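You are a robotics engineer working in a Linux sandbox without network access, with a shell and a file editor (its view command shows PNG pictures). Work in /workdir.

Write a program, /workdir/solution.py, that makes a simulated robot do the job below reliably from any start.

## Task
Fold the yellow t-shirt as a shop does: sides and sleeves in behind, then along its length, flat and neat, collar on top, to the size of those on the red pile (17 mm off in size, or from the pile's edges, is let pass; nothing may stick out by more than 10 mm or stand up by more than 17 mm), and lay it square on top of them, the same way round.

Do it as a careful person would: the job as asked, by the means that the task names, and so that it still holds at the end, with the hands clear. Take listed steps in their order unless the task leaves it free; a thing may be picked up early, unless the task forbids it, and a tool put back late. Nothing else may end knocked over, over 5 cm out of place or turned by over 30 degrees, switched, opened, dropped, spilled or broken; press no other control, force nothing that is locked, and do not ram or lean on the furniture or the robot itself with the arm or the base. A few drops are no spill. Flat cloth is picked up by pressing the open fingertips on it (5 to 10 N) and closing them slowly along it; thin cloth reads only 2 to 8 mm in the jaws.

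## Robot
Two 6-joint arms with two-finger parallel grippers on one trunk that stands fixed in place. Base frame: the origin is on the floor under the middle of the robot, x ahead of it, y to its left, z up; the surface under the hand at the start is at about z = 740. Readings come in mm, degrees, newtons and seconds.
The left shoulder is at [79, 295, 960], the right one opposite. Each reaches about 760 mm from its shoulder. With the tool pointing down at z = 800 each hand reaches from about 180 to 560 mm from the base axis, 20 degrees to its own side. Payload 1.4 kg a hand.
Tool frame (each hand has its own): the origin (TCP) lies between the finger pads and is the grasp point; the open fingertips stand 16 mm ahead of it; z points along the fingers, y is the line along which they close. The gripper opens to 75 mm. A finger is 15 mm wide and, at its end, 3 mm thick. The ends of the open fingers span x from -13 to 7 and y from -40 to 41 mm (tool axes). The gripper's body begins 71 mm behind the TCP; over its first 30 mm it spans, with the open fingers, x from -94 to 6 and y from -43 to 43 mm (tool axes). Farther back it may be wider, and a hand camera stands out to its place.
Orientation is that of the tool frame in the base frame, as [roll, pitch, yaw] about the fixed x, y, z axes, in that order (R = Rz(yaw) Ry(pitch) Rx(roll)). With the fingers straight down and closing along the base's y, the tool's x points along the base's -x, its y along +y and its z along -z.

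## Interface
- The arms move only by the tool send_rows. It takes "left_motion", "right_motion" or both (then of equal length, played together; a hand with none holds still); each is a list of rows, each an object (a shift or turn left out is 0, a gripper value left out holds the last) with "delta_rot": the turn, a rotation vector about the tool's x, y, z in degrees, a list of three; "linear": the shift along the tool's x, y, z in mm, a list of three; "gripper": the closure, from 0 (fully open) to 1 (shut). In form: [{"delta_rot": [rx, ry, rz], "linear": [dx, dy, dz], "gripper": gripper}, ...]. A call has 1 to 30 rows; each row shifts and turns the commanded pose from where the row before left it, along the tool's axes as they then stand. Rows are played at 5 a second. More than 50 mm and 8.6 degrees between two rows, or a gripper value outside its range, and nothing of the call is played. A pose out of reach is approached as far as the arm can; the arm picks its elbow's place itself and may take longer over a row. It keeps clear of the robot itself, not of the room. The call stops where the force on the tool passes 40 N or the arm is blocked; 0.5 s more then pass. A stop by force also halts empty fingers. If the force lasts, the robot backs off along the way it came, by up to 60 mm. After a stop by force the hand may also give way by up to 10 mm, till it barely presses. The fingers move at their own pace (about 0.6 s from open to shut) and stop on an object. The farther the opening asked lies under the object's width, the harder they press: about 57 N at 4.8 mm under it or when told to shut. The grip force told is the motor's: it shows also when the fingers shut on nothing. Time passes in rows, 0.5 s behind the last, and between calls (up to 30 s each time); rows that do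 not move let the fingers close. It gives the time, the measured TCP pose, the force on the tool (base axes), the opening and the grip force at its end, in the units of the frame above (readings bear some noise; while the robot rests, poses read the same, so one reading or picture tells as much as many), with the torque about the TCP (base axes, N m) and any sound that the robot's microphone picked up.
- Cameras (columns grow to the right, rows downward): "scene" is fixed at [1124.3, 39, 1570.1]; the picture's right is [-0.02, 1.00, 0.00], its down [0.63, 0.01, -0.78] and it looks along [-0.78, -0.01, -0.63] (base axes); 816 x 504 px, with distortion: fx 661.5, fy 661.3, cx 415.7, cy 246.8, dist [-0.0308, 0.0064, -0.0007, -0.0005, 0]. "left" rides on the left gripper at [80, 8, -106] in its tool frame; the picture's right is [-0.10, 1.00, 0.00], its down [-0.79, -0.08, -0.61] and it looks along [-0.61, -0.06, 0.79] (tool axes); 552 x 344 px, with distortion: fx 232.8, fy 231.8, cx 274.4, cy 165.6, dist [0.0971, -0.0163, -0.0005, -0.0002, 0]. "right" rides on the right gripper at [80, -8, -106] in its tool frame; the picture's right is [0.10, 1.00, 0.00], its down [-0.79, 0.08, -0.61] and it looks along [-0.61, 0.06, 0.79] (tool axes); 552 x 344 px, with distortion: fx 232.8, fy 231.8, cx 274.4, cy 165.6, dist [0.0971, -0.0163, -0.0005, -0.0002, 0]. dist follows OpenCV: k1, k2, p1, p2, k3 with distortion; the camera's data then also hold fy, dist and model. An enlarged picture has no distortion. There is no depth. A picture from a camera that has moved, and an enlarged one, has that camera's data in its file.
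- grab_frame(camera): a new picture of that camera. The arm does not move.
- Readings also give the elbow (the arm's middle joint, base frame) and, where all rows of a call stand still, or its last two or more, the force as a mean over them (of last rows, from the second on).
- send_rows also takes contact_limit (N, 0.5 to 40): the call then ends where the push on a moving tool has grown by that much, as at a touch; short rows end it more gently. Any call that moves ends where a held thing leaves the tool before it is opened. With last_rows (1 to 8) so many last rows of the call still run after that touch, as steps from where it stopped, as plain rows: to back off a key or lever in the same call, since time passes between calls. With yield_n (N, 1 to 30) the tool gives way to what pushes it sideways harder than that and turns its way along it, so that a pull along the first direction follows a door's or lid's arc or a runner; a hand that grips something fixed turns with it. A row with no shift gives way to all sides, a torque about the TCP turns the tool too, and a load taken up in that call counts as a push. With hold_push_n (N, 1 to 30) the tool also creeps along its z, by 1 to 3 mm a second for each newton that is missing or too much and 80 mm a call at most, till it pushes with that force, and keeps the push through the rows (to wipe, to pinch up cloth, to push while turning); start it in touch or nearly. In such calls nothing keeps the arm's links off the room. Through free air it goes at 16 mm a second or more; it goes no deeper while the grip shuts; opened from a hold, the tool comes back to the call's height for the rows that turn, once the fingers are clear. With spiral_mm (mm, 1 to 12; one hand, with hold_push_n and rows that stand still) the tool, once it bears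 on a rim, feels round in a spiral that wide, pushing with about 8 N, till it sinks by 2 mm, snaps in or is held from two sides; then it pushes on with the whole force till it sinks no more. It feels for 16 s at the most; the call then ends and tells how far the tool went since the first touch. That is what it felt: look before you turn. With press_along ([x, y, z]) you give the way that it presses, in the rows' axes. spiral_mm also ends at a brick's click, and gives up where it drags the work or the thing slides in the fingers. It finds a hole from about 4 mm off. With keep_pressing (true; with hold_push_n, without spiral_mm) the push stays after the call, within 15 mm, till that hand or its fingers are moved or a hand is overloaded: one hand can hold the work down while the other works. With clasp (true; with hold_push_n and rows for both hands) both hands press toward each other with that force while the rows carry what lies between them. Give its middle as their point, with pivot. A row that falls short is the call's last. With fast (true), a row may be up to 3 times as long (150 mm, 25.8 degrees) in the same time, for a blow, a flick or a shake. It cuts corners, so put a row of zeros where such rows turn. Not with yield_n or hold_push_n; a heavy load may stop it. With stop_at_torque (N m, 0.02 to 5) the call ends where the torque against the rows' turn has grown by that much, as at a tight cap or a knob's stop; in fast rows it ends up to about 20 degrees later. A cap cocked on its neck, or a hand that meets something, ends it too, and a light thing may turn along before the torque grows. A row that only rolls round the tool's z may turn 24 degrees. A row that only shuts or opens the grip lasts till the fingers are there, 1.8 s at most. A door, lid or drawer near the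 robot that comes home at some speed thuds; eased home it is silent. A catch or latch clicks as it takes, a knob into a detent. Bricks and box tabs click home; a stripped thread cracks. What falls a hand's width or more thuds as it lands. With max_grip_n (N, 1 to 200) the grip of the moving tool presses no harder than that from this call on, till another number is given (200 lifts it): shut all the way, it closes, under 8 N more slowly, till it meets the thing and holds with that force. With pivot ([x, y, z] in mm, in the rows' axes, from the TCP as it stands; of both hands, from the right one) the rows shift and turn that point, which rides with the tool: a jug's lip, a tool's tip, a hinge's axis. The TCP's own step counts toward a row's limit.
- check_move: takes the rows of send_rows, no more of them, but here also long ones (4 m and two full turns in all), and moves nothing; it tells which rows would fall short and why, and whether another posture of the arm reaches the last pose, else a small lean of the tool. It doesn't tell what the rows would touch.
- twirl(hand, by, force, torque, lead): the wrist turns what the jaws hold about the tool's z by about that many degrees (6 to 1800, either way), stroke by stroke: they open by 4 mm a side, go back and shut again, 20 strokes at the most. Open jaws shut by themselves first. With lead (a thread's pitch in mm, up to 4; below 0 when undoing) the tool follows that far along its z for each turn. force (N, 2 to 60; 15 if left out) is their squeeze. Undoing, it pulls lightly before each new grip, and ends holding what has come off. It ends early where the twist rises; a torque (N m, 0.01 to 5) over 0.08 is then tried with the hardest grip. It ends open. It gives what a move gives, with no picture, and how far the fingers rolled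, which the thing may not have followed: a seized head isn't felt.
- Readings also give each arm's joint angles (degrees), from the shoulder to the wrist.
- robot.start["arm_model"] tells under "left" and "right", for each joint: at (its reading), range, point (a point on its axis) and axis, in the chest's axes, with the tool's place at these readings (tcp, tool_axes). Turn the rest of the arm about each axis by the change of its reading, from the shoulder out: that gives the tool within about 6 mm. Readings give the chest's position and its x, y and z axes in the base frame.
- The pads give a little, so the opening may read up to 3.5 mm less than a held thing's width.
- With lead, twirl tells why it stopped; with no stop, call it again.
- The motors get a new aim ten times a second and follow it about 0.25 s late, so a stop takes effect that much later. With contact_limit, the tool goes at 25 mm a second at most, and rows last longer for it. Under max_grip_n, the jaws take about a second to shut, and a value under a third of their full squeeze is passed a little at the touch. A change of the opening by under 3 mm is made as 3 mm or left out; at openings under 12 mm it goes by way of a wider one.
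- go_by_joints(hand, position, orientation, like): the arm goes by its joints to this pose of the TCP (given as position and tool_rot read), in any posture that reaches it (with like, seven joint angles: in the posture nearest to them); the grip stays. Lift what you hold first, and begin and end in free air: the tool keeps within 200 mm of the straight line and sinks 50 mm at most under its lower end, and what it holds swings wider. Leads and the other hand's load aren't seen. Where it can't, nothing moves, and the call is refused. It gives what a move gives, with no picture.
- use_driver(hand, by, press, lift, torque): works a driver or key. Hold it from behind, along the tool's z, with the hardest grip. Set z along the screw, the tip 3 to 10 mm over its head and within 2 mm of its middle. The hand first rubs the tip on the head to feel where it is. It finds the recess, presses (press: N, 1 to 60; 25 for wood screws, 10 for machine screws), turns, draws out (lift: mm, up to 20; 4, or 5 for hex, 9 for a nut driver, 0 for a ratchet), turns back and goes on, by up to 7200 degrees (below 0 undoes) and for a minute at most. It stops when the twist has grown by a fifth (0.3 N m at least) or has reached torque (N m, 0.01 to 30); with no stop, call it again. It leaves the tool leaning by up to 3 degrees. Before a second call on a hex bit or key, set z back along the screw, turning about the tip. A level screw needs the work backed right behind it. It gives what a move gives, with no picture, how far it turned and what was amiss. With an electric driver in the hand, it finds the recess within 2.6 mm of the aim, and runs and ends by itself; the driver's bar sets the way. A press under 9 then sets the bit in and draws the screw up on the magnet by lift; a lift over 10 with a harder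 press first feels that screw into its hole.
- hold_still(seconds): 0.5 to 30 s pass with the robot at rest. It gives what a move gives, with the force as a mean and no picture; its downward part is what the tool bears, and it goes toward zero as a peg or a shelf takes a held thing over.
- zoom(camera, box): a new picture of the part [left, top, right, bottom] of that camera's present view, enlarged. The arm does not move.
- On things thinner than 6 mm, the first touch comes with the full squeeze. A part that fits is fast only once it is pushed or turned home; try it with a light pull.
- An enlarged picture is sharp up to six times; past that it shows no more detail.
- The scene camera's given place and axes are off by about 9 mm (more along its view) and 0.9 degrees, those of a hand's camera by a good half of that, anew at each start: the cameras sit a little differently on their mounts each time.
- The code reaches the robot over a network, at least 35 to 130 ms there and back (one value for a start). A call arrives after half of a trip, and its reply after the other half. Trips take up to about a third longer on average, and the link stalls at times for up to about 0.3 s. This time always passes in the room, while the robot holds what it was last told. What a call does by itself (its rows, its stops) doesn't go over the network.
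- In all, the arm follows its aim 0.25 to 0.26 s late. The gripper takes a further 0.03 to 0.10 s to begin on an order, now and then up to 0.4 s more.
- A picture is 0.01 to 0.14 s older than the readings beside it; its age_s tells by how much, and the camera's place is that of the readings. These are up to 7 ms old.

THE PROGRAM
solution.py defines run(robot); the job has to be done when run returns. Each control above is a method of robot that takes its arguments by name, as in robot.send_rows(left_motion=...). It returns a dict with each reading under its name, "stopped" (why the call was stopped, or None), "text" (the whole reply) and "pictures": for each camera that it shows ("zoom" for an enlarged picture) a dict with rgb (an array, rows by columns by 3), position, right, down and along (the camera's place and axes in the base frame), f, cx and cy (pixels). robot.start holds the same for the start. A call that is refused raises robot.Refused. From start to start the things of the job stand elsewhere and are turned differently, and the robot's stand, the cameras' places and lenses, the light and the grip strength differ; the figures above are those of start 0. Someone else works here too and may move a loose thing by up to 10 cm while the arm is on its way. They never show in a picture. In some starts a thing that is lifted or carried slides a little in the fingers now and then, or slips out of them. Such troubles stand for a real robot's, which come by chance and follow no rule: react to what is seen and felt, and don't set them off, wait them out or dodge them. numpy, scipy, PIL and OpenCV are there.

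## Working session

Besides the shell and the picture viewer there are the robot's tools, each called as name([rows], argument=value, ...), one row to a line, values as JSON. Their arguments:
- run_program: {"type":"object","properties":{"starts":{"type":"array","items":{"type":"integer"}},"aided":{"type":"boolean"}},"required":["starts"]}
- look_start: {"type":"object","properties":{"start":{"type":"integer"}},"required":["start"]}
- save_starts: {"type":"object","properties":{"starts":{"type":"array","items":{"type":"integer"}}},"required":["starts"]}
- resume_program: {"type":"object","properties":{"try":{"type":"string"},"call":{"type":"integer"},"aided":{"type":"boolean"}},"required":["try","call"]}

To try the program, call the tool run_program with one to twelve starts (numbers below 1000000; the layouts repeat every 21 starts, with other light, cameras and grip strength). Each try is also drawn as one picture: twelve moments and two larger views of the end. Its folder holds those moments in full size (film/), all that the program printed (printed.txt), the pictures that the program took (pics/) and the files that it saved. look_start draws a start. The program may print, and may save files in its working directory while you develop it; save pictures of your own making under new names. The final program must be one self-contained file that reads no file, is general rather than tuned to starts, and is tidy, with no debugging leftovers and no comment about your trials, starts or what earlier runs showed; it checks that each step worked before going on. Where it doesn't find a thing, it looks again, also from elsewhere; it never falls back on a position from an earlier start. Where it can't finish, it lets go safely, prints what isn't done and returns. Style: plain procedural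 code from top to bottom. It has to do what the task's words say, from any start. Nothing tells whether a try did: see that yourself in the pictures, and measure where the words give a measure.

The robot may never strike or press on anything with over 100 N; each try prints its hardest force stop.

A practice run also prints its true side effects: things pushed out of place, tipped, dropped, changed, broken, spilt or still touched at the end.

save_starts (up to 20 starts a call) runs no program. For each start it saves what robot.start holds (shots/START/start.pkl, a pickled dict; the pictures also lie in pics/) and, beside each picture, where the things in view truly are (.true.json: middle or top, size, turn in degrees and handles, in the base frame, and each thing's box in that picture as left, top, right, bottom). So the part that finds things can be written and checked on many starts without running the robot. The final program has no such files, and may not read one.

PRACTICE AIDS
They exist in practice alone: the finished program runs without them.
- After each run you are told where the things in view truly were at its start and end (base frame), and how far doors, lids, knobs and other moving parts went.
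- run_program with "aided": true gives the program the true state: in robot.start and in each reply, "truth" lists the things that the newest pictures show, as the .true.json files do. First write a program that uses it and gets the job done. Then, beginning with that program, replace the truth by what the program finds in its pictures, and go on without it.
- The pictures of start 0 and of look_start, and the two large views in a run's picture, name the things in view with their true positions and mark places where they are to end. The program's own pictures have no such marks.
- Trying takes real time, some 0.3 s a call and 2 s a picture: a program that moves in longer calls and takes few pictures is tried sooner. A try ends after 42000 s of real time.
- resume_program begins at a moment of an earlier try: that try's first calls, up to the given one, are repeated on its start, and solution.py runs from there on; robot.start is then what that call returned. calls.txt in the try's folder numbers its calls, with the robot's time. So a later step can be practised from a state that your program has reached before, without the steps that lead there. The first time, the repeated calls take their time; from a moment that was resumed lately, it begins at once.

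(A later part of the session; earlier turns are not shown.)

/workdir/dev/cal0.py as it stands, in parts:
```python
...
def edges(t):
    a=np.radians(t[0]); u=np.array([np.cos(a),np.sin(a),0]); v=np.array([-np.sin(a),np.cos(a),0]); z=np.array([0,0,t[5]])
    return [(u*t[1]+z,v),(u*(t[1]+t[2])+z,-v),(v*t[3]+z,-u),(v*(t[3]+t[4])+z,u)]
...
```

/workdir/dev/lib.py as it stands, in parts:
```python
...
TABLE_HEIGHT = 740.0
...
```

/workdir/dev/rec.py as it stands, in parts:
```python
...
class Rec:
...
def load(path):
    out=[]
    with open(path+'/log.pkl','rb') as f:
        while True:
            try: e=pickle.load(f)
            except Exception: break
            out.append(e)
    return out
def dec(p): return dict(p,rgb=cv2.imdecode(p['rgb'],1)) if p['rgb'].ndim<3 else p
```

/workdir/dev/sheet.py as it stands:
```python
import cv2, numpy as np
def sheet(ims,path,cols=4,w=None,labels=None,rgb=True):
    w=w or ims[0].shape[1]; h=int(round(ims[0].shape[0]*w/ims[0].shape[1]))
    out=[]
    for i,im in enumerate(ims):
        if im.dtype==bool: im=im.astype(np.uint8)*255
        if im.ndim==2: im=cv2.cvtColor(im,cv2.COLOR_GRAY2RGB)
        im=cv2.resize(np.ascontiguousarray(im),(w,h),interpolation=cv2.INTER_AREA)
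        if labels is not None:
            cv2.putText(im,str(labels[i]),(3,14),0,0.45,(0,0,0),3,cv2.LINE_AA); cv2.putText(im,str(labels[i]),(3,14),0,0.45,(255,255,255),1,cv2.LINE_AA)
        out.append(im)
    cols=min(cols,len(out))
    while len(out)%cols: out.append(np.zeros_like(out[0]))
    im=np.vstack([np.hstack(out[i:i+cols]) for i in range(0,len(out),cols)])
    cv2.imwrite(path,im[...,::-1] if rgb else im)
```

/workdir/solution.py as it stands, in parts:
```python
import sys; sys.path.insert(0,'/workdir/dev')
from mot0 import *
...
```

```bash
mkdir -p /workdir/dev/parts; cd /workdir/dev; cat > parts/p0_head.py <<'EOF'
"""Spread a crumpled yellow t-shirt, fold it as a shop does and lay it on the red pile.

Lengths are in mm and angles in degrees; places are in the robot's base frame.
"""
import itertools
from types import SimpleNamespace

import cv2
import numpy as np
from scipy import ndimage
from scipy.optimize import least_squares, minimize
from scipy.spatial import cKDTree
from scipy.spatial.transform import Rotation

HANDS = ("left", "right")
SIDE = {"left": 1, "right": -1}
OTHER = {"left": "right", "right": "left"}


class GiveUp(Exception):
    """A step could not be done; the text says which."""


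# ---------------------------------------------------------------- geometry

def turn(axis, degrees):
    """Rotation matrices about x, y or z (axis 0, 1 or 2)."""
    a = np.radians(np.asarray(degrees, float))
    i, j = (axis + 1) % 3, (axis + 2) % 3
    m = np.zeros(a.shape + (3, 3))
    m[..., axis, axis] = 1
    m[..., i, i] = m[..., j, j] = np.cos(a)
    m[..., j, i] = np.sin(a)
    m[..., i, j] = -np.sin(a)
    return m


def twist(vector):
    return Rotation.from_rotvec(vector, degrees=True).as_matrix()


def length(v):
    return np.linalg.norm(v, axis=-1)


def unit(v):
    return v / np.maximum(length(v), 1e-9)[..., None]


def bearing(v):
    return np.degrees(np.arctan2(v[..., 1], v[..., 0]))


def heading(degrees):
    a = np.radians(degrees)
    return np.stack([np.cos(a), np.sin(a)], -1)


def wrap(degrees, period=360):
    return (degrees + period / 2) % period - period / 2


def at_height(xy, z):
    xy = np.asarray(xy, float)
    return np.stack(np.broadcast_arrays(xy[..., 0], xy[..., 1], z), -1)


def to_table(pose, points):
    """Points given in a flat frame (x, y, turn), as places on the table."""
    return np.asarray(points, float) @ turn(2, pose[2])[:2, :2].T + pose[:2]


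def from_table(pose, points):
    return (np.asarray(points, float) - pose[:2]) @ turn(2, pose[2])[:2, :2]


def between(a, b, count):
    """So many even steps from a, left out, to b."""
    return np.linspace(a, b, max(int(np.ceil(count)), 1) + 1)[1:]


def disk(radius):
    return cv2.getStructuringElement(cv2.MORPH_ELLIPSE, (2 * radius + 1, 2 * radius + 1))
EOF
cat > parts/p1_arm.py <<'EOF'
# ---------------------------------------------------------------- the arms

JOINT_LOW = np.array([-148.0, -88, 24, -88, 20, -118])
JOINT_HIGH = np.array([173.0, 118, 175, 88, 160, 118])
STIFFNESS = np.array([80.0, 80, 80, 10, 10, 10])         # N m per radian
UPPER_ARM, FOREARM, FOREARM_CRANK, WRIST = 264.0, 252.3, 13.76, 73.8
WRIST_TO_TIP = np.array([47.0, 0, 182.5])                # tool axes; the tip is midway between the fingertips
TIP_TO_TCP = np.array([-3.0, 0, -16])
FULL_OPENING = 75.0
PLATFORM = np.array([[-60.0, -420, 833], [180, 420, 893]])
# Balls that cover a gripper and its camera: place from the tip in tool axes, and radius.
HAND_BALLS = np.array([[77.0, 0, -122, 20], [30, 0, -140, 16], [-47, 0, -135, 34], [-12, 30, -98, 16],
                       [-12, -30, -98, 16], [-82, 30, -98, 16], [-82, -30, -98, 16], [-18, 0, -55, 18]])
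BALL_RADII = np.r_[[40.0, 40, 52, 40, 40, 42, 40, 36], HAND_BALLS[:, 3]]


def arm_root(hand):
    return np.array([60.0, 300.0 * SIDE[hand], 960.0])


def arm_chain(hand, q):
    """For joint angles: a point on each joint's axis, the axes, the tip's place and the tool's axes."""
    q, s = np.moveaxis(np.asarray(q, float), -1, 0), SIDE[hand]
    plane = turn(2, -s * q[0])
    shoulder = arm_root(hand) + 20 * plane[..., 0]
    elbow = shoulder + UPPER_ARM * (plane @ turn(1, q[1]))[..., 2]
    knuckle = elbow + FOREARM * (plane @ turn(1, q[1] + q[2] - FOREARM_CRANK))[..., 2]
    pitched = plane @ turn(1, q[1] + q[2] + q[3])
    wrist = knuckle + WRIST * pitched[..., 2]
    tool = pitched @ turn(0, -s * (q[4] - 90)) @ turn(2, -s * q[5])
    points = np.stack([shoulder - 20 * plane[..., 0], shoulder, elbow, knuckle, wrist, wrist], -2)
    axes = np.stack([-s * plane[..., 2]] + 3 * [plane[..., 1]] + [-s * pitched[..., 0], -s * tool[..., 2]], -2)
    return points, axes, wrist + tool @ WRIST_TO_TIP, tool


def tip_pose(hand, q):
    return arm_chain(hand, q)[2:]


def joints_for(hand, tip, tool):
    """Joint angles for a pose; beyond the arm's reach the elbow comes out straight, outside its range."""
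    s = SIDE[hand]
    wrist = tip - tool @ WRIST_TO_TIP - arm_root(hand)
    swing = bearing(wrist)
    m = turn(2, -swing) @ tool
    pitch = (np.arctan2(m[..., 0, 2], m[..., 2, 2]) + 1) % (2 * np.pi) - 1
    out = length(wrist[..., :2]) - 20 - WRIST * np.sin(pitch)
    up = wrist[..., 2] - WRIST * np.cos(pitch)
    bend = np.arccos(np.clip((out ** 2 + up ** 2 - UPPER_ARM ** 2 - FOREARM ** 2) / (2 * UPPER_ARM * FOREARM), -1, 1))
    shoulder = np.degrees(np.arctan2(out, up) - np.arctan2(FOREARM * np.sin(bend), UPPER_ARM + FOREARM * np.cos(bend)))
    elbow = np.degrees(bend) + FOREARM_CRANK
    return np.stack([-s * swing, shoulder, elbow, np.degrees(pitch) - shoulder - elbow,
                     90 + s * np.degrees(np.arcsin(np.clip(m[..., 1, 2], -1, 1))),
                     -s * np.degrees(np.arctan2(m[..., 1, 0], m[..., 1, 1]))], -1)


def pointing_down(yaw, lean=0.0, roll=0.0):
    """Tool axes with the fingers down and leaning toward yaw; with no roll the jaws close across that way."""
    return turn(2, yaw) @ turn(1, 180 - np.asarray(lean, float)) @ turn(2, roll)


def joint_room(q):
    return np.minimum(q - JOINT_LOW, JOINT_HIGH - q).min(-1)


def arm_balls(hand, q):
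    points, axes, tip, tool = arm_chain(hand, q)
    _, shoulder, elbow, knuckle, wrist, _ = np.moveaxis(points, -2, 0)
    arm = [(2 * shoulder + elbow) / 3, (shoulder + 2 * elbow) / 3, elbow, (2 * elbow + knuckle) / 3,
           (elbow + 2 * knuckle) / 3, knuckle, wrist - 60 * SIDE[hand] * -axes[..., 4, :], wrist]
    return np.concatenate([np.stack(arm, -2), tip[..., None, :] + HAND_BALLS[:, :3] @ np.swapaxes(tool, -1, -2)], -2)


def room_around(balls, floor):
    """Least gap from an arm to the robot's platform and to the level `floor`."""
    outside = np.maximum(np.maximum(PLATFORM[0] - balls, balls - PLATFORM[1]), 0)
    return (np.minimum(length(outside) - 14, balls[..., 2] - floor) - BALL_RADII)[..., 2:].min(-1)


def room_between(left_q, right_q):
    a, b = arm_balls("left", left_q), arm_balls("right", right_q)
    return (length(a[..., :, None, :] - b[..., None, :, :]) - BALL_RADII[:, None] - BALL_RADII).min((-1, -2))


def weight_torques(hand, q):
    """Torque of the arm's own weight about each joint, N m."""
    points, axes, _, tool = arm_chain(hand, q)
    _, shoulder, elbow, knuckle, wrist, _ = np.moveaxis(points, -2, 0)
    masses = [(1.4, (shoulder + elbow) / 2), (0.95, (elbow + knuckle) / 2), (0.46, 0.2 * knuckle + 0.8 * wrist),
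              (0.38, wrist), (0.7, wrist + tool @ [5, 0, 80])]
    return sum((np.cross(place[..., None, :] - points, [0, 0, -0.00981 * mass]) * axes).sum(-1) * (np.arange(6) <= link)
               for link, (mass, place) in enumerate(masses, 1))


def joint_error(errors, torques):
    """How far the joints truly stand from their readings: offset, sag and play."""
    return errors[:6] + errors[6:12] * torques + errors[12:18] * np.tanh(torques / 0.05)


def pushing(hand, q, force):
    """The joint aim with which the soft arm, held at q, pushes its tip with this force."""
    points, axes, tip, _ = arm_chain(hand, q)
    return q + np.degrees((np.cross(tip[..., None, :] - points, force) * axes).sum(-1) / 1000 / STIFFNESS)


def as_read(bot, hand, q):
    return q - joint_error(bot.errors[hand], weight_torques(hand, q))


def as_true(bot, hand, q):
    return q + joint_error(bot.errors[hand], weight_torques(hand, q))


def read_joints(reply, hand):
    tool = Rotation.from_euler("xyz", reply[hand + "_tool_rot"], degrees=True).as_matrix()
    return joints_for(hand, reply[hand + "_position"] - tool @ TIP_TO_TCP, tool)


def joints_now(bot, hand):
    return as_true(bot, hand, read_joints(bot.reply, hand))


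def joints_aimed(bot, hand):
    return as_true(bot, hand, bot.aim[hand])


def row_steps(hand, path):
    """Shifts and turns of the TCP, in its own axes, along a path of joint angles."""
    tip, tool = tip_pose(hand, path)
    back = np.swapaxes(tool[:-1], 1, 2)
    shifts = (back @ np.diff(tip + tool @ TIP_TO_TCP, axis=0)[..., None])[..., 0]
    return shifts, Rotation.from_matrix(back @ tool[1:]).as_rotvec(degrees=True)


def play(bot, paths, openings=None, pace=1.0):
    """Move the hands together through true joint angles, with an opening (or None) for each step.

    Steps too long for one row are divided. Tells whether the move ran to its end.
    """
    count = max(len(path) for path in paths.values())
    paths = {hand: np.vstack([bot.aim[hand], as_read(bot, hand, np.array(path))])[np.minimum(np.arange(count + 1), len(path))]
             for hand, path in paths.items()}
    parts = np.ones(count, int)
    for hand, path in paths.items():
        path[1:] = np.clip(path[1:], JOINT_LOW - 4, JOINT_HIGH - 1.5)
        shifts, turns = row_steps(hand, path)
        parts = np.maximum(parts, np.ceil(np.maximum(length(shifts) / 45, length(turns) / 7.8) / pace).astype(int))
    rows = {}
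    for hand, path in paths.items():
        fine = np.vstack([path[:1]] + [between(a, b, n) for a, b, n in zip(path, path[1:], parts)])
        rows[hand] = [{"linear": s.tolist(), "delta_rot": t.tolist()} for s, t in zip(*row_steps(hand, fine))]
        for index, opening in zip(np.cumsum(parts) - 1, [] if openings is None else openings):
            if opening is not None:
                rows[hand][index]["gripper"] = float(1 - opening / FULL_OPENING)
        bot.aim[hand] = path[-1]
    fast = any(length(row["linear"]) > 49.9 or length(row["delta_rot"]) > 8.55 for hand in rows for row in rows[hand])
    for first in range(0, parts.sum(), 30):
        bot.reply = bot.robot.send_rows(**{hand + "_motion": rows[hand][first:first + 30] for hand in rows}, fast=bool(fast))
        if bot.reply["stopped"] or "out of reach" in bot.reply["text"]:
            for hand in rows:
                bot.aim[hand] = read_joints(bot.reply, hand)
                bot.aim_lost.add(hand)
            return False
    return True


def travel(bot, goals, opening=None, pace=2.2):
    """Bring hands through free air to these joint angles, by a way on which the arms meet nothing."""
    starts = {hand: joints_aimed(bot, hand) for hand in HANDS}
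    ways = {}
    for hand, start in starts.items():
        goal = goals.get(hand, start)
        middle = (start + goal) / 2
        raised = np.r_[middle[0], middle[1] - 15, middle[2:]]
        drawn_in = np.r_[min(middle[0], 10), 0, 90, 70, 90, middle[5]]
        ways[hand] = [np.vstack([start, between(start, via, 8), between(via, goal, 8)])
                      for via in ([middle, raised, start, goal, drawn_in] if hand in goals else [start])]

    def shortfall(pair):
        gaps = [room_between(*pair) - 25]
        for hand, way in zip(HANDS, pair):
            gaps += [room_around(arm_balls(hand, way), bot.table_z + 60), tip_pose(hand, way)[0][:, 2] - bot.table_z - 90]
        return round(sum(max(min(gap[0], gap[-1], 0) - gap.min(), 0) for gap in gaps) / 3)

    best = dict(zip(HANDS, min(itertools.product(ways["left"], ways["right"]), key=shortfall)))
    return play(bot, {hand: best[hand][[4, 8, 12, 16]] for hand in goals}, [opening], pace)


def regain_aim(bot):
    """After a move that was cut short the commanded pose is unknown: command a known one."""
    for hand in sorted(bot.aim_lost):
        tip, tool = tip_pose(hand, bot.aim[hand])
        try:
            bot.reply = bot.robot.go_by_joints(hand=hand, position=(tip + tool @ TIP_TO_TCP).tolist(),
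                                               orientation=Rotation.from_matrix(tool).as_euler("xyz", degrees=True).tolist(),
                                               like=bot.reply[hand + "_joint angles"])
            bot.aim_lost.discard(hand)
        except bot.robot.Refused:
            bot.aim[hand] = read_joints(bot.reply, hand)
EOF
sed -i 's/wrist - 60 \* SIDE\[hand\] \* -axes/wrist + 60 * SIDE[hand] * axes/' parts/p1_arm.py
cat > parts/p2_sight.py <<'EOF'
# ---------------------------------------------------------------- cameras

TABLE_TINT = np.array([0.175, 0.125])                    # log green over red, and over blue
# What the open gripper hides in the left hand's picture; the right hand's is its mirror image.
GRIPPER_OUTLINE = np.array([[205, 128], [228, 135], [228, 272], [268, 272], [272, 240], [328, 240], [316, 135],
                            [340, 118], [385, 175], [455, 225], [508, 288], [462, 344], [120, 344], [58, 280],
                            [110, 220], [170, 178]])
FINGERTIPS = np.array([[1.5, -39.5, 0], [1.5, 39.5, 0]])  # from the tip, with the gripper open
# Expected errors of an arm (joint offsets, sag, play, camera shift, camera turn), and their spread.
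ARM_ERRORS = np.r_[np.zeros(6), 0, 0.05, 0.05, 0.35, 0.2, 0.2, 0, 0.1, 0.1, 0.1, 0.1, 0.15, np.zeros(6)]
ARM_SPREAD = np.r_[1, 0.7, 0.7, 2.5, 2, 2.5, 1e-3, 0.04, 0.05, 0.15, 0.2, 0.1, 1e-3, [0.1] * 5, [3.5] * 3, [0.4] * 3]
SCENE_SPREAD = np.r_[[7.0] * 3, [0.7] * 3]


def gripper_mask(hand):
    outline = GRIPPER_OUTLINE if hand == "left" else np.c_[549 - GRIPPER_OUTLINE[:, 0], GRIPPER_OUTLINE[:, 1]]
    return cv2.fillPoly(np.zeros((344, 552), np.uint8), [outline], 1) > 0


def tints(rgb):
    level = np.log(cv2.GaussianBlur(rgb.astype(np.float32), (0, 0), 0.7) + 4)
    return level[..., 1] - level[..., 0], level[..., 1] - level[..., 2], np.exp(level[..., 1])


def colour_cast(rgb):
    """A camera's cast, judged by the green of the table."""
    over_red, over_blue, light = tints(rgb)
    table = (over_red + over_blue > 0.2) & (over_red > 0.06) & (over_blue > 0) & (light > 70)
    if table.sum() < 500:
        return np.zeros(2)
    return np.array([np.median(over_red[table]), np.median(over_blue[table])]) - TABLE_TINT


def colour_masks(rgb, cast):
    """Three layers: where a picture shows the table, the yellow shirt and the red shirts."""
    over_red, over_blue, light = tints(rgb)
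    over_red, over_blue = over_red - cast[0], over_blue - cast[1]
    table = (over_red + over_blue > 0.16) & (over_red > -0.01) & (over_blue > 0.02) & (over_blue < 0.33) & (light > 45)
    yellow = (over_blue >= 0.33) & (over_red > -0.08 - 0.3 * over_blue) & (over_red < 0.1)
    red = (over_red < -0.25) & (over_blue < 0.12)
    return np.dstack([table, yellow, red]).astype(np.uint8) * 255


def rays(lens, pixels):
    """Directions, in the camera's axes, in which these pixels look."""
    matrix = np.array([[lens["f"], 0, lens["cx"]], [0, lens.get("fy", lens["f"]), lens["cy"]], [0, 0, 1]])
    flat = cv2.undistortPoints(np.asarray(pixels, float).reshape(-1, 1, 2), matrix,
                               np.asarray(lens.get("dist", np.zeros(5)), float))
    return unit(at_height(flat[:, 0], 1.0))


def pixels_of(lens, points):
    """Where points, given in the camera's axes, show in its picture."""
    x, y = (np.clip(points[..., i] / np.maximum(points[..., 2], 1e-3), -3, 3) for i in (0, 1))
    k1, k2, p1, p2 = (float(k) for k in lens.get("dist", np.zeros(5))[:4])
    r2 = np.minimum(x * x + y * y, 3)
    bulge = 1 + k1 * r2 + k2 * r2 * r2
    return np.stack([lens["cx"] + lens["f"] * (x * bulge + 2 * p1 * x * y + p2 * (r2 + 2 * x * x)),
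                     lens["cy"] + lens.get("fy", lens["f"]) * (y * bulge + p1 * (r2 + 2 * y * y) + 2 * p2 * x * y)], -1)


def on_level(place, directions, z):
    return (place + directions * (z - place[2]) / np.minimum(directions[..., 2:], -1e-3))[..., :2]


def told_pose(picture):
    axes = np.c_[picture["right"], picture["down"], picture["along"]]
    return np.array(picture["position"], float), Rotation.from_matrix(axes).as_matrix()


def table_rim(lens, table, hidden):
    """Short stretches of the table's rim in a picture, each as the rays to its two ends."""
    _, labels, stats, _ = cv2.connectedComponentsWithStats(cv2.morphologyEx(table, cv2.MORPH_OPEN, disk(2)))
    table = ((stats[:, 4] > 1500)[labels] & (labels > 0)).astype(np.uint8)
    contours = [c[:, 0] for c in cv2.findContours(table, cv2.RETR_EXTERNAL, cv2.CHAIN_APPROX_NONE)[0]]
    if not contours:
        return np.zeros((0, 2, 3))
    usable = np.pad(~hidden[4:-4, 4:-4], 4)
    ends = [rays(lens, ndimage.gaussian_filter1d(c.astype(float), 2, axis=0, mode="wrap")[::12]) for c in contours]
    flat = [(e[:, :2] / e[:, 2:] * lens["f"]).astype(np.float32) for e in ends]
    hull = cv2.convexHull(np.vstack(flat))
    stretches = []
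    for contour, end, points in zip(contours, ends, flat):
        good = usable[contour[::12, 1], contour[::12, 0]] & [cv2.pointPolygonTest(hull, p.tolist(), True) < 4 for p in points]
        stretches.append(np.stack([end[:-1], end[1:]], 1)[good[:-1] & good[1:]])
    return np.vstack(stretches)


def fingertip_pixels(bot, hand, rgb, table):
    """Where the open fingertips show against the bare table; NaN where they do not."""
    place, axes = bot.mounts[hand]
    found = np.full((2, 2), np.nan)
    for finger, (x, y) in enumerate(pixels_of(bot.lenses[hand], (FINGERTIPS - place) @ axes).astype(int)):
        window = np.s_[y - 22:y + 22, x - 26:x + 26]
        bare, light = table[window] > 0, cv2.GaussianBlur(rgb[..., 1], (0, 0), 0.7)[window]
        if bare.mean() > 0.6 and bare[:4].all():
            rows, columns = np.nonzero(ndimage.binary_dilation(~bare, iterations=2) & (light < 0.7 * np.median(light[bare])))
            if len(rows) > 12:
                found[finger] = x - 26 + columns[:6].mean(), y - 22 + rows[:6].mean()
    return found


def make_view(bot, camera, picture):
    lens = {key: picture[key] for key in ("f", "fy", "cx", "cy", "dist") if key in picture}
    view = SimpleNamespace(camera=camera, lens=lens, rgb=picture["rgb"], told=told_pose(picture), nudge=np.zeros(3),
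                           masks=colour_masks(picture["rgb"], bot.casts[camera]))
    if camera in HANDS:
        view.q = read_joints(bot.reply, camera)
        view.torques = weight_torques(camera, view.q)
    return view


def whole_view(bot, camera, picture):
    """A camera's whole picture, with the marks in it that serve to calibrate."""
    view = make_view(bot, camera, picture)
    hidden = np.zeros(view.rgb.shape[:2], bool)
    if camera in HANDS:
        hidden = gripper_mask(camera)
        if bot.reply[camera + "_gripper_width"] > FULL_OPENING - 0.5:
            bot.fingertips[camera].append(fingertip_pixels(bot, camera, view.rgb, view.masks[..., 0]))
    view.rim = table_rim(view.lens, view.masks[..., 0].copy(), hidden)
    return view


def snap(bot, camera):
    return whole_view(bot, camera, bot.robot.grab_frame(camera=camera)["pictures"][camera])


def camera_pose(bot, view, errors=None):
    """The true place and axes of the camera that took a view."""
    errors = bot.errors[view.camera] if errors is None else errors
    if view.camera not in HANDS:
        return view.told[0] + errors[:3], view.told[1] @ twist(errors[3:] + view.nudge)
    tip, tool = tip_pose(view.camera, view.q + joint_error(errors, view.torques))
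    place, axes = bot.mounts[view.camera]
    return tip + tool @ (place + errors[18:21]), tool @ axes @ twist(errors[21:] + view.nudge)


# ---------------------------------------------------------------- calibration on the table's rim

# Postures, the same for both arms, that work every joint while the cameras see the table.
SURVEY = np.array(SURVEY_LIST)


def rim_on_table(bot, view):
    """Middles and outward bearings of a view's stretches of rim."""
    place, axes = camera_pose(bot, view)
    ends = on_level(place, view.rim @ axes.T, bot.table_z)
    return ends.mean(1), bearing(ends[:, 1] - ends[:, 0]) - 90


def rim_sides(bot, view):
    return np.round((rim_on_table(bot, view)[1] - bot.table[0]) / 90).astype(int) % 4


def guess_table(bot):
    """The table as its turn and the distances of its four edges from the origin."""
    middles, outward = (np.concatenate(x) for x in zip(*(rim_on_table(bot, view) for view in bot.views)))
    if len(middles) < 40:
        raise GiveUp("the table's edges were not found")
    angle = max(range(-45, 45), key=lambda a: np.exp(-(wrap(outward - a, 90) / 5) ** 2).sum())
    reaches = []
    for side in angle + 90 * np.arange(4):
        along = np.abs(wrap(outward - side)) < 15
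        reaches.append(np.median(middles[along] @ heading(side)) if along.sum() > 5 else 3000.0)
    bot.table = np.array([angle] + reaches)


def rim_misfit(bot, view, sides, errors, table, table_z):
    """By how many pixels the rim in a view misses the table's edges."""
    place, axes = camera_pose(bot, view, errors)
    outward = table[0] + 90 * np.arange(4)
    normals = unit(np.cross(at_height(heading(outward) * table[1:, None], table_z) - place, at_height(heading(outward + 90), 0)))
    return ((view.rim[:, 0] @ axes.T) * normals[sides]).sum(1) * view.lens["f"]


def calibrate(bot, tolerances):
    """Fit the errors of both arms and all cameras, and the table's place, to the rim and fingertips seen so far."""
    spread = np.r_[ARM_SPREAD, ARM_SPREAD, SCENE_SPREAD, 20, [300] * 4, 1.5]
    expected = np.r_[ARM_ERRORS, ARM_ERRORS, np.zeros(6), bot.table, TABLE_HEIGHT]
    owned = {"left": np.arange(24), "right": np.arange(24, 48), "scene": np.arange(48, 54)}
    x = np.r_[bot.errors["left"], bot.errors["right"], bot.errors["scene"], bot.table, bot.table_z]

    def add(misfit, columns, tolerance, trust):
        now = misfit(x)
        slopes = np.zeros((len(now), len(x)))
        for column in columns:
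            slopes[:, column] = (misfit(x + 1e-4 * spread * (np.arange(len(x)) == column)) - now) / 1e-4
        weighted = slopes.T * (trust / tolerance ** 2 / (1 + (now / tolerance) ** 2) ** 2)
        normal[:] += weighted @ slopes
        gradient[:] += weighted @ now

    for tolerance in tolerances:
        normal, gradient = np.eye(len(x)), (x - expected) / spread
        for view in bot.views:
            sides, own = rim_sides(bot, view), owned[view.camera]
            add(lambda x: rim_misfit(bot, view, sides, x[own], x[54:59], x[59]), np.r_[own, 54:60], tolerance, 0.5)
        for hand, finger in itertools.product(HANDS, (0, 1)):
            seen = [pixels[finger] for pixels in bot.fingertips[hand] if not np.isnan(pixels[finger, 0])]
            (place, axes), own = bot.mounts[hand], owned[hand]
            if seen:
                add(lambda x: pixels_of(bot.lenses[hand], (FINGERTIPS[finger] - place - x[own[18:21]]) @ axes @ twist(x[own[21:]]))
                    - np.median(seen, 0), own[18:], 20, 400)
        x = x - spread * np.linalg.solve(normal, gradient)
        bot.errors = {camera: x[own] for camera, own in owned.items()}
        bot.table, bot.table_z = x[54:59], x[59]


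def settle_view(bot, view):
    """Take out what play in the joints has left of a single view's error."""
    sides = rim_sides(bot, view)

    def misfit(nudge):
        view.nudge = nudge
        return np.r_[rim_misfit(bot, view, sides, None, bot.table, bot.table_z), nudge / 0.25]

    view.nudge = least_squares(misfit, np.zeros(3), loss="cauchy", f_scale=1.5, max_nfev=12).x


def table_room(bot, points):
    """How far points lie inside the table's rim."""
    return (bot.table[1:] - points @ heading(bot.table[0] + 90 * np.arange(4)).T).min(-1)


def wake(robot):
    """All that the program knows about the robot, set up from the start's readings."""
    start = robot.start
    bot = SimpleNamespace(robot=robot, reply=start, aim={hand: read_joints(start, hand) for hand in HANDS}, aim_lost=set(),
                          errors={"left": ARM_ERRORS, "right": ARM_ERRORS, "scene": np.zeros(6)}, table=None,
                          table_z=TABLE_HEIGHT, pile=None, mounts={}, lenses={}, fingertips={hand: [] for hand in HANDS},
                          casts={camera: colour_cast(picture["rgb"]) for camera, picture in start["pictures"].items()})
    for hand in HANDS:
        tip, tool = tip_pose(hand, bot.aim[hand])
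        place, axes = told_pose(start["pictures"][hand])
        bot.mounts[hand] = tool.T @ (place - tip), tool.T @ axes
        bot.lenses[hand] = start["pictures"][hand]
    bot.views = [whole_view(bot, camera, picture) for camera, picture in start["pictures"].items()]
    bot.lookouts = {hand: lookouts(hand) for hand in HANDS}
    return bot


def survey(bot):
    for posture in SURVEY:
        travel(bot, {hand: posture for hand in HANDS}, FULL_OPENING)
        bot.views += [snap(bot, hand) for hand in HANDS]
    guess_table(bot)
    calibrate(bot, (20, 12, 7, 4, 2, 1.2, 1))


# ---------------------------------------------------------------- the table seen from above

CELL = 2.0
MAP_ORIGIN = np.array([-200.0, -900.0])
MAP_SHAPE = (600, 900)


def map_points(cells):
    return MAP_ORIGIN + CELL * np.asarray(cells, float)


def map_value(layer, points):
    return ndimage.map_coordinates(layer, np.moveaxis((points - MAP_ORIGIN) / CELL, -1, 0), order=1, output=float, mode="nearest")


def lookouts(hand):
    """Postures from which a hand can look, high above the table and on its own side of the robot."""
    q = np.random.default_rng(0).uniform([-75, -30, 30, 30, 35, -110], [45, 60, 130, 82, 145, 110], (12000, 6))
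    balls = arm_balls(hand, q)
    tip, tool = tip_pose(hand, q)
    return q[(room_around(balls, 930) > 10) & (tip[:, 2] > 930) & ((SIDE[hand] * balls[..., 1] - BALL_RADII).min(1) > 20)
             & (SIDE[hand] * tip[:, 1] > 60) & (balls[:, 5:, 0].min(1) > 90) & (tool[:, 2, 2] < -0.6)][:2500]


def sight_quality(bot, hand, postures, points):
    """How well a hand's camera sees each point from each posture: 0 for not at all, 1 for straight from above."""
    tip, tool = tip_pose(hand, postures)
    place = tip + tool @ bot.mounts[hand][0]
    sight = points - place[:, None]
    clear = np.pad(~ndimage.binary_dilation(gripper_mask(hand), iterations=5)[10:-10, 10:-10], 10)
    x, y = np.moveaxis(np.clip(pixels_of(bot.lenses[hand], sight @ (tool @ bot.mounts[hand][1])), 0, [551, 343]).astype(int), -1, 0)
    seen = clear[y, x]
    for z in PLATFORM[:, 2]:
        crossing = place[:, None, :2] + sight[..., :2] * (z - place[:, None, 2:]) / sight[..., 2:]
        seen &= ((crossing < PLATFORM[0, :2]) | (crossing > PLATFORM[1, :2])).any(-1)
    return seen * (0.3 + 0.7 * (sight[..., 2] / length(sight)) ** 2)


def look_at(bot, points, rounds=2, hands=HANDS):
    """Views of these places on the table from the postures that show them best, and from the scene camera."""
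    points = at_height(points[np.linspace(0, len(points) - 1, 80).astype(int)], bot.table_z)
    quality = {hand: sight_quality(bot, hand, bot.lookouts[hand], points) for hand in hands}
    covered = {hand: np.zeros(len(points)) for hand in hands}
    views = []
    for _ in range(rounds):
        goals = {}
        for hand in sorted(hands, key=lambda h: -quality[h].sum(1).max()):
            gain = (np.maximum(quality[hand] - np.max(list(covered.values()), 0), 0)
                    + 0.3 * np.maximum(quality[hand] - covered[hand], 0) + 0.1 * quality[hand]).sum(1)
            goals[hand] = bot.lookouts[hand][gain.argmax()]
            covered[hand] = np.maximum(covered[hand], quality[hand][gain.argmax()])
        travel(bot, goals, FULL_OPENING)
        if hands == HANDS:
            regain_aim(bot)
        views += [snap(bot, hand) for hand in hands]
    views.append(snap(bot, "scene"))
    if len(bot.views) < 50 and hands == HANDS:
        bot.views += views[:-1]
        calibrate(bot, (1,))
    for view in views[:-1]:
        settle_view(bot, view)
    return views


def seen_at(bot, view, layer, points):
    """What a layer of a view shows at a grid of points in space; 0 outside the picture."""
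    place, axes = camera_pose(bot, view)
    pixels = pixels_of(view.lens, (points - place.astype(np.float32)) @ axes.astype(np.float32))
    return cv2.remap(layer, pixels.astype(np.float32), None, cv2.INTER_LINEAR)


def colour_map(bot, views, colour, z):
    """The largest patch at height z that some view shows in a colour (1 yellow, 2 red) and none shows as bare table.

    Also gives the cells that no view shows at all.
    """
    points = at_height(map_points(np.moveaxis(np.indices(MAP_SHAPE), 0, -1)), z).astype(np.float32)
    shown = np.zeros(MAP_SHAPE + (3,), bool)
    for view in views:
        masks = view.masks.copy()
        if view.camera not in HANDS:
            masks[..., 0] = cv2.erode(masks[..., 0], disk(2))
        shown |= seen_at(bot, view, masks, points) > [230, 127, 127]
    patch = shown[..., colour] & ~shown[..., 0] & (table_room(bot, points[..., :2]) > -8)
    patch = cv2.morphologyEx(patch.astype(np.uint8), cv2.MORPH_CLOSE, disk(1))
    labels, count = ndimage.label(cv2.morphologyEx(patch, cv2.MORPH_OPEN, disk(1)))
    largest = 1 + np.argmax(np.bincount(labels.ravel(), minlength=2)[1:])
    return ndimage.binary_fill_holes(labels == largest), ~shown.any(-1)


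def outline_of(patch):
    """The rim of a patch as points about 4 mm apart, counter-clockwise."""
    contour = max(cv2.findContours(patch.astype(np.uint8), cv2.RETR_EXTERNAL, cv2.CHAIN_APPROX_NONE)[0], key=len)
    return map_points(ndimage.gaussian_filter1d(contour[:, 0, ::-1].astype(float), 1, axis=0, mode="wrap"))[::2]


def find_patch(bot, colour, z, near, name):
    """Look for a coloured thing round the points `near`; look again, and all over the table, till it is seen whole."""
    everywhere = np.mgrid[100:800:35, -750:750:35].reshape(2, -1).T.astype(float)
    everywhere = everywhere[table_room(bot, everywhere) > 0]
    views = []
    for attempt in range(4):
        views += look_at(bot, everywhere if near is None else near, 3 if near is None else 2)
        patch, unseen = colour_map(bot, views, colour, z)
        if patch.sum() * CELL ** 2 < 8000:
            near = None
            continue
        fringe = map_points(np.argwhere(ndimage.binary_opening(unseen, iterations=3) & ndimage.binary_dilation(patch, iterations=4)))
        whole = near is not None and (table_room(bot, fringe) > 15).sum() < 25
        near = map_points(np.argwhere(ndimage.binary_dilation(patch, iterations=20)))
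        if whole or attempt >= 2:
            return SimpleNamespace(patch=patch, outline=outline_of(patch), points=map_points(np.argwhere(patch)),
                                   around=near, views=views)
    raise GiveUp(f"the {name} was not found")
EOF
sed -i 's/^OTHER = .*/&\nTABLE_HEIGHT = 740.0/' parts/p0_head.py
cat > build.py <<'EOF'
import glob,sys
src='\n\n'.join(open(f).read() for f in sorted(glob.glob('/workdir/dev/parts/p*.py')))
open('/workdir/dev/lib.py','w').write(src)
if len(sys.argv)>1: open('/workdir/solution.py','w').write(src+''.join('\n\n'+open(f).read() for f in sys.argv[1:] if f!='final'))
EOF
sed -i 's/^SURVEY = .*/SURVEY = np.array([])/' parts/p2_sight.py; python3 build.py
cat > /tmp/design.py <<'EOF'
import sys; sys.path.insert(0,'/workdir/dev')
from lib import *
import pickle, kin
np.set_printoptions(precision=2,suppress=True,linewidth=200)
st=pickle.load(open('/workdir/shots/2/start.pkl','rb'))
bot=wake(SimpleNamespace(start=st))
print(bot.aim,bot.mounts['left'][0],bot.fingertips,[len(v) for v in bot.lookouts.values()],arm_balls('left',bot.aim['left']))
hand='left'
rng=np.random.default_rng(0)
q=np.round(rng.uniform([-70,-30,30,0,35,-110],[40,75,135,82,145,110],(20000,6))/5)*5
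b=arm_balls(hand,q); tip,tool=tip_pose(hand,q)
q=q[(room_around(b,930)>15)&(tip[:,2]>935)&((b[...,1]-BALL_RADII).min(1)>25)&(tip[:,1]>70)&(b[:,5:,0].min(1)>120)&(tool[:,2,2]<-0.5)&(q[:,3]<81)][:700]
def table(a,near,right,mirror):
    return np.array([a,near+780,1740-right,-near,right]) if not mirror else np.array([-a,near+780,right,-near,1740-right])
tabs=[table(*t,m) for t in [(0,200,500),(45,150,650),(-45,200,500)] for m in (0,1)]
spread=np.r_[ARM_SPREAD,20,[300]*4,1.5]
clear=np.pad(~gripper_mask(hand)[6:-6,6:-6],6)
def info(qq,t):
    v=SimpleNamespace(camera=hand,q=qq,torques=weight_torques(hand,qq),nudge=np.zeros(3),lens=bot.lenses[hand])
    C,A=camera_pose(bot,v); R=[];S=[]
    for k in range(4):
        o=t[0]+90*k; s=np.arange(-t[1+(k-1)%4],t[1+(k+1)%4],5.)
        P=at_height(heading(o)*t[1+k]+s[:,None]*heading(o+90),740); px=pixels_of(v.lens,(P-C)@A)
        x,y=np.clip(px,0,[551,343]).astype(int).T; ok=clear[y,x]
        cr=C[:2]+(P-C)[:,:2]*(850-C[2])/(740-C[2]); ok&=((cr<PLATFORM[0,:2])|(cr>PLATFORM[1,:2])).any(-1)
        if ok.sum()<2: continue
        _,i=np.unique((px[ok]//14),axis=0,return_index=True)
        R.append(unit((P[ok][i]-C)@A)); S+=[k]*len(i)
    if not R: return np.zeros((30,30))
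    v.rim=np.vstack(R)[:,None]; x=np.r_[ARM_ERRORS,t,740]; S=np.array(S)
    f=lambda x:rim_misfit(bot,v,S,x[:24],x[24:29],x[29]); f0=f(x)
    J=np.stack([(f(x+1e-4*spread*(np.arange(30)==c))-f0)/1e-4 for c in range(30)],1)
    Cn=np.eye(len(S))*0.5+0.15*(S[:,None]==S)+J[:,21:24]@J[:,21:24].T*0.08
    return J.T@np.linalg.solve(Cn,J)
I=np.array([[info(qq,t) for t in tabs] for qq in q])
x=np.r_[ARM_ERRORS,np.zeros(6)]; pl,ax=bot.mounts[hand]
f=lambda x:pixels_of(bot.lenses[hand],(FINGERTIPS-pl-x[18:21])@ax@twist(x[21:24])).ravel()
J=np.stack([(f(x+1e-4*spread*(np.arange(30)==c))-f(x))/1e-4 for c in range(30)],1); H0=np.eye(30)+J.T@J
W=np.array([joints_for(hand,np.array([x,y,740.]),pointing_down(yaw,lean)) for x,y,yaw,lean in [(300,200,0,0),(600,100,-20,35),(400,-100,-50,25),(450,300,60,10),(400,100,-100,0)]])
G=[]
for t in tabs:
    x=np.r_[ARM_ERRORS,t,740]
    def f(x):
        p=tip_pose(hand,W+joint_error(x[:24],weight_torques(hand,W)))[0]; k=1 if t[2]<t[4] else 3
        return np.r_[p[:,:2]@heading(x[24]+180)-x[27],p[:,:2]@heading(x[24]+90*k)-x[25+k],p[:,2]-x[29]]
    G.append(np.stack([(f(x+1e-4*spread*(np.arange(30)==c))-f(x))/1e-4 for c in range(30)],1))
G=np.array(G); GG=np.swapaxes(G,1,2)@G/5
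sel=[]
for it in range(30):
    if len(sel)==10: sel.pop(0)
    Hs=H0+I[sel].sum(0)+I
    c=(np.linalg.inv(Hs)*GG).sum((-1,-2)); cs=c.sum(1); cs[sel]=1e9; k=cs.argmin(); sel.append(k)
print(np.sqrt(c[k])); S=q[sel]; S=S[np.argsort(S[:,5])]; print(S.astype(int).tolist()); print(tip_pose(hand,S)[0])
EOF
time python3 /tmp/design.py
```

```text
{'left': array([13.35,  9.34, 93.66, 76.69, 89.56, 13.35]), 'right': array([45.98, 20.88, 79.1 , 79.67, 90.36, 45.98])} [  75.93    7.87 -122.95] {'left': [array([[   nan,    nan],
       [337.5 , 135.17]])], 'right': [array([[nan, nan],
       [nan, nan]])]} [2500, 2500] [[  93.36  292.08 1046.83]
 [ 107.26  288.79 1133.66]
 [ 121.17  285.49 1220.5 ]
 [ 202.99  266.07 1221.61]
 [ 284.81  246.66 1222.73]
 [ 366.63  227.25 1223.85]
 [ 425.4   213.3  1150.37]
 [ 367.02  227.15 1150.05]
 [ 243.23  226.63 1089.12]
 [ 290.17  226.78 1107.28]
 [ 367.18  226.74 1102.55]
 [ 332.31  256.41 1065.17]
 [ 332.31  196.42 1065.69]
 [ 402.31  256.41 1065.41]
 [ 402.31  196.42 1065.93]
 [ 338.46  226.04 1022.45]]
[3.97 2.36 3.17 2.21 4.71 3.04]
[[-45, -5, 135, 10, 120, -105], [-25, 30, 40, 55, 65, -105], [15, 35, 60, 75, 65, -90], [25, 10, 35, 80, 85, -80], [0, 30, 75, 50, 60, -60], [35, -15, 75, 75, 65, -35], [-50, 25, 95, 80, 45, -30], [20, 0, 90, 70, 55, 5], [30, -15, 105, 80, 100, 40], [10, 50, 40, 60, 110, 70]]
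[[ 227.22  651.87  959.05]
 [ 601.22  512.67 1190.6 ]
 [ 500.96  146.1   959.55]
 [ 439.54  156.34 1280.1 ]
 [ 549.53  244.    944.67]
 [ 262.31   94.02 1185.08]
 [ 313.57  427.28  936.4 ]
 [ 301.79   97.03 1060.38]
 [ 239.55  198.57 1013.92]
 [ 638.34  219.26  956.16]]
real	0m32.447s
user	0m30.760s
sys	0m0.657s
```

```bash
cd /workdir/dev; python3 - <<'EOF'
s=open('parts/p2_sight.py').read()
s=s.replace("SURVEY = np.array([])","""SURVEY = np.array([[-45.0, -5, 135, 10, 120, -105], [-25, 30, 40, 55, 65, -105], [15, 35, 60, 75, 65, -90],
                   [25, 10, 35, 80, 85, -80], [0, 30, 75, 50, 60, -60], [-50, 25, 95, 80, 45, -30],
                   [35, -15, 75, 75, 65, -35], [20, 0, 90, 70, 55, 5], [30, -15, 105, 80, 100, 40],
                   [10, 50, 40, 60, 110, 70]])[::-1]""")
open('parts/p2_sight.py','w').write(s)
EOF
python3 build.py
cat > dbg.py <<'EOF'
"""Development helpers: top-down pictures and replay of logged runs."""
import sys; sys.path.insert(0,'/workdir/dev')
from lib import *
from rec import *
from sheet import sheet
np.set_printoptions(precision=1,suppress=True,linewidth=220)
def top_grid(centre,size,res):
    g=np.mgrid[size/2:-size/2:-res,size/2:-size/2:-res]
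    return np.moveaxis(g,0,-1)+centre
def top_px(p,centre,size,res): return np.round(((size/2-(np.asarray(p)[...,:2]-centre))/res)[...,::-1]).astype(np.int32)
def top_view(bot,views,centre,size=800,res=1.5,z=None):
    P=at_height(top_grid(centre,size,res),z or bot.table_z+4).astype('f4'); acc=0; W=1e-12
    for v in views:
        C,A=camera_pose(bot,v); d=P-C
        ok=np.ones(v.rgb.shape[:2],'u1')
        if v.camera in HANDS and 'dist' in v.lens: ok[gripper_mask(v.camera)]=0
        ok=np.pad(ok[1:-1,1:-1],1); known=cv2.morphologyEx(v.masks.max(2),cv2.MORPH_CLOSE,disk(4))>0
        w=np.minimum(cv2.distanceTransform(ok*known,cv2.DIST_L2,3)/10,1)**3+1e-6*ok
        w=seen_at(bot,v,w.astype('f4'),P)*(-d[...,2]/length(d))**16
        im=v.rgb.astype('f4')*np.exp([bot.casts[v.camera][0],0,bot.casts[v.camera][1]]).astype('f4')
        g=v.masks[...,0]>0
        if g.sum()>500: im*=160/np.median(im[...,1][g])
        acc=acc+seen_at(bot,v,im,P)*w[...,None]; W=W+w
    return np.clip(acc/W[...,None],0,255).astype('u1')
def things(robot,name): return [t for t in robot.truth if name in t['name']]
class Replay:
    """Answers calls from a log, in order."""
    Refused=RuntimeError
    def __init__(s,run):
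        s.L=[e for e in load('/workdir/runs/'+run) if not e[1].startswith('note')]; s.i=0; s.start=s._get()
    def _get(s):
        d=dict(s.L[s.i][3]); s.i+=1; d['pictures']={c:dec(p) for c,p in d['pictures'].items()}
        if d.get('truth'): s.truth=d['truth']
        return d
    def note(s,*a,**k): pass
    def __getattr__(s,name):
        def call(**k):
            assert s.L[s.i][1]==name,(s.i,s.L[s.i][1],name)
            return s._get()
        return call
def slim(bot):
    return {k:v for k,v in vars(bot).items() if k in('errors','table','table_z','pile','mounts','casts')}|{'lenses':{h:{k:v for k,v in l.items() if k!='rgb'} for h,l in bot.lenses.items()}}
def pack(views): return [{k:(cv2.imencode('.png',x,[cv2.IMWRITE_PNG_COMPRESSION,1])[1] if k=='rgb' else x) for k,x in vars(v).items() if k!='masks'} for v in views]
def unpack(k):
    bot=SimpleNamespace(**k['bot']); views=[]
    for d in k['views']:
        v=SimpleNamespace(**d); v.rgb=cv2.imdecode(v.rgb,1); v.masks=colour_masks(v.rgb,bot.casts[v.camera]); views.append(v)
    return bot,views
def notes(run,name): return [(e[0],e[2]) for e in load('/workdir/runs/'+run) if e[1]=='note:'+name]
EOF
cat > ../solution.py <<'EOF'
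import sys; sys.path.insert(0,'/workdir/dev')
from dbg import *
def run(robot):
    robot=Rec(robot); bot=wake(robot); survey(bot)
    print('cpu',time.process_time(),'table',bot.table,bot.table_z,bot.errors)
    pile=find_patch(bot,2,bot.table_z+34,None,'pile'); robot.note('pile',bot=slim(bot),views=pack(pile.views),truth=robot.truth)
    heap=find_patch(bot,1,bot.table_z+3,None,'shirt'); robot.note('heap',bot=slim(bot),views=pack(heap.views),truth=robot.truth)
    import resource
    print('cpu',time.process_time(),resource.getrusage(0).ru_maxrss/1e3,'table',bot.table,bot.table_z,cv2.minAreaRect(pile.outline.astype('f4')))
    print(' '*3000)
EOF
cd ..; python3 - <<'EOF'
import sys; sys.path.insert(0,'/workdir/dev')
from dbg import *
r=Replay('005_start30'); bot=wake(r)
for i in range(14):
    bot.reply=r.send_rows(); bot.views+=[snap(bot,h) for h in HANDS]
guess_table(bot); print(bot.table); t=time.time(); calibrate(bot,(20,12,7,4,2,1.2,1)); print(time.time()-t,bot.table,bot.table_z,bot.errors)
print([np.nanmedian(bot.fingertips[h],0) for h in HANDS],[np.nanstd(bot.fingertips[h],0) for h in HANDS])
t=time.time(); p,u=colour_map(bot,bot.views[:8],2,774); print(time.time()-t,cv2.minAreaRect(outline_of(p).astype('f4')),cv2.contourArea(outline_of(p).astype('f4'),True),r.start['truth'])
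class Fake:
    def send_rows(s,**k): print({a:(len(b) if a!='fast' else b) for a,b in k.items()}); return r.start
bot.robot=Fake()
for q in SURVEY: travel(bot,{h:q for h in HANDS},75)
settle_view(bot,bot.views[5]); print(bot.views[5].nudge*10, sight_quality(bot,'left',bot.lookouts['left'],np.array([[500,0,740.]])).max())
EOF
```

```text
[   0.   925.7 1398.4 -190.4  541. ]
1.2374200820922852 [  -0.8  981.6 1172.1 -208.5  556.8] 739.4082629989999 {'left': array([ 0.7, -0.3, -0.4, -1.5, -0.2, -2. ,  0. ,  0.1,  0. ,  0.3,  0.2,  0.2,  0. ,  0.1,  0.1,  0.1,  0.1,  0.2,  7.8,  3.5, -1.6, -0.3,  0. , -0.1]), 'right': array([-0.4, -0. , -0.1, -0.1,  1.3, -4. ,  0. ,  0. ,  0. ,  0.3,  0.2,  0.2,  0. ,  0.1,  0.1,  0. ,  0. ,  0.2, -1.5, -2.4,  6.2, -0.3,  0.5,  0.3]), 'scene': array([ 1.9, -0.4, -2.2, -0.8,  0.1,  0.7])}
[array([[210.2, 153.3],
       [332.2, 144.4]]), array([[208.5, 137.7],
       [343.8, 148.5]])] [array([[14.2,  6.9],
       [ 8.1,  0.6]]), array([[9.3, 2.6],
       [5.6, 1.4]])]
0.3085322380065918 ((429.7225036621094, -367.93902587890625), (216.12796020507812, 177.0705108642578), 22.833654403686523) 35217.39230613643 [{'name': 'yellow t-shirt', 'centre': [505.0, -5.0, 773.0], 'corners': [[439.0, -97.0, 742.0], [619.0, -50.0, 742.0], [474.0, 120.0, 746.0], [412.0, 46.0, 741.0]], 'top_z': 857.0, 'own_corners': [[447.0, 22.0, 741.0], [478.0, 0.0, 741.0], [496.0, -101.0, 741.0], [486.0, 86.0, 741.0]], 'lies_open': 0.22, 'neck': [590.0, -54.0, 741.0]}, {'name': 'folded red t-shirt', 'centre': [436.0, -361.0, 771.0], 'size': [189.0, 229.0, 21.0], 'yaw': -67.0, 'tilt': 0, 'foot_top_z': [761.0, 782.0]}, {'name': 'folded red t-shirt', 'centre': [433.0, -359.0, 750.0], 'size': [189.0, 229.0, 21.0], 'yaw': -69.0, 'tilt': 0, 'foot_top_z': [738.0, 762.0]}]
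{'left_motion': 8, 'right_motion': 8, 'fast': True}
{'left_motion': 8, 'right_motion': 8, 'fast': True}
{'left_motion': 4, 'right_motion': 4, 'fast': True}
{'left_motion': 4, 'right_motion': 4, 'fast': True}
{'left_motion': 8, 'right_motion': 8, 'fast': True}
{'left_motion': 8, 'right_motion': 8, 'fast': True}
{'left_motion': 4, 'right_motion': 4, 'fast': True}
{'left_motion': 4, 'right_motion': 4, 'fast': True}
{'left_motion': 8, 'right_motion': 8, 'fast': True}
{'left_motion': 8, 'right_motion': 8, 'fast': True}
[-0.2  0.3 -0.1] 0.9515010326500621
```

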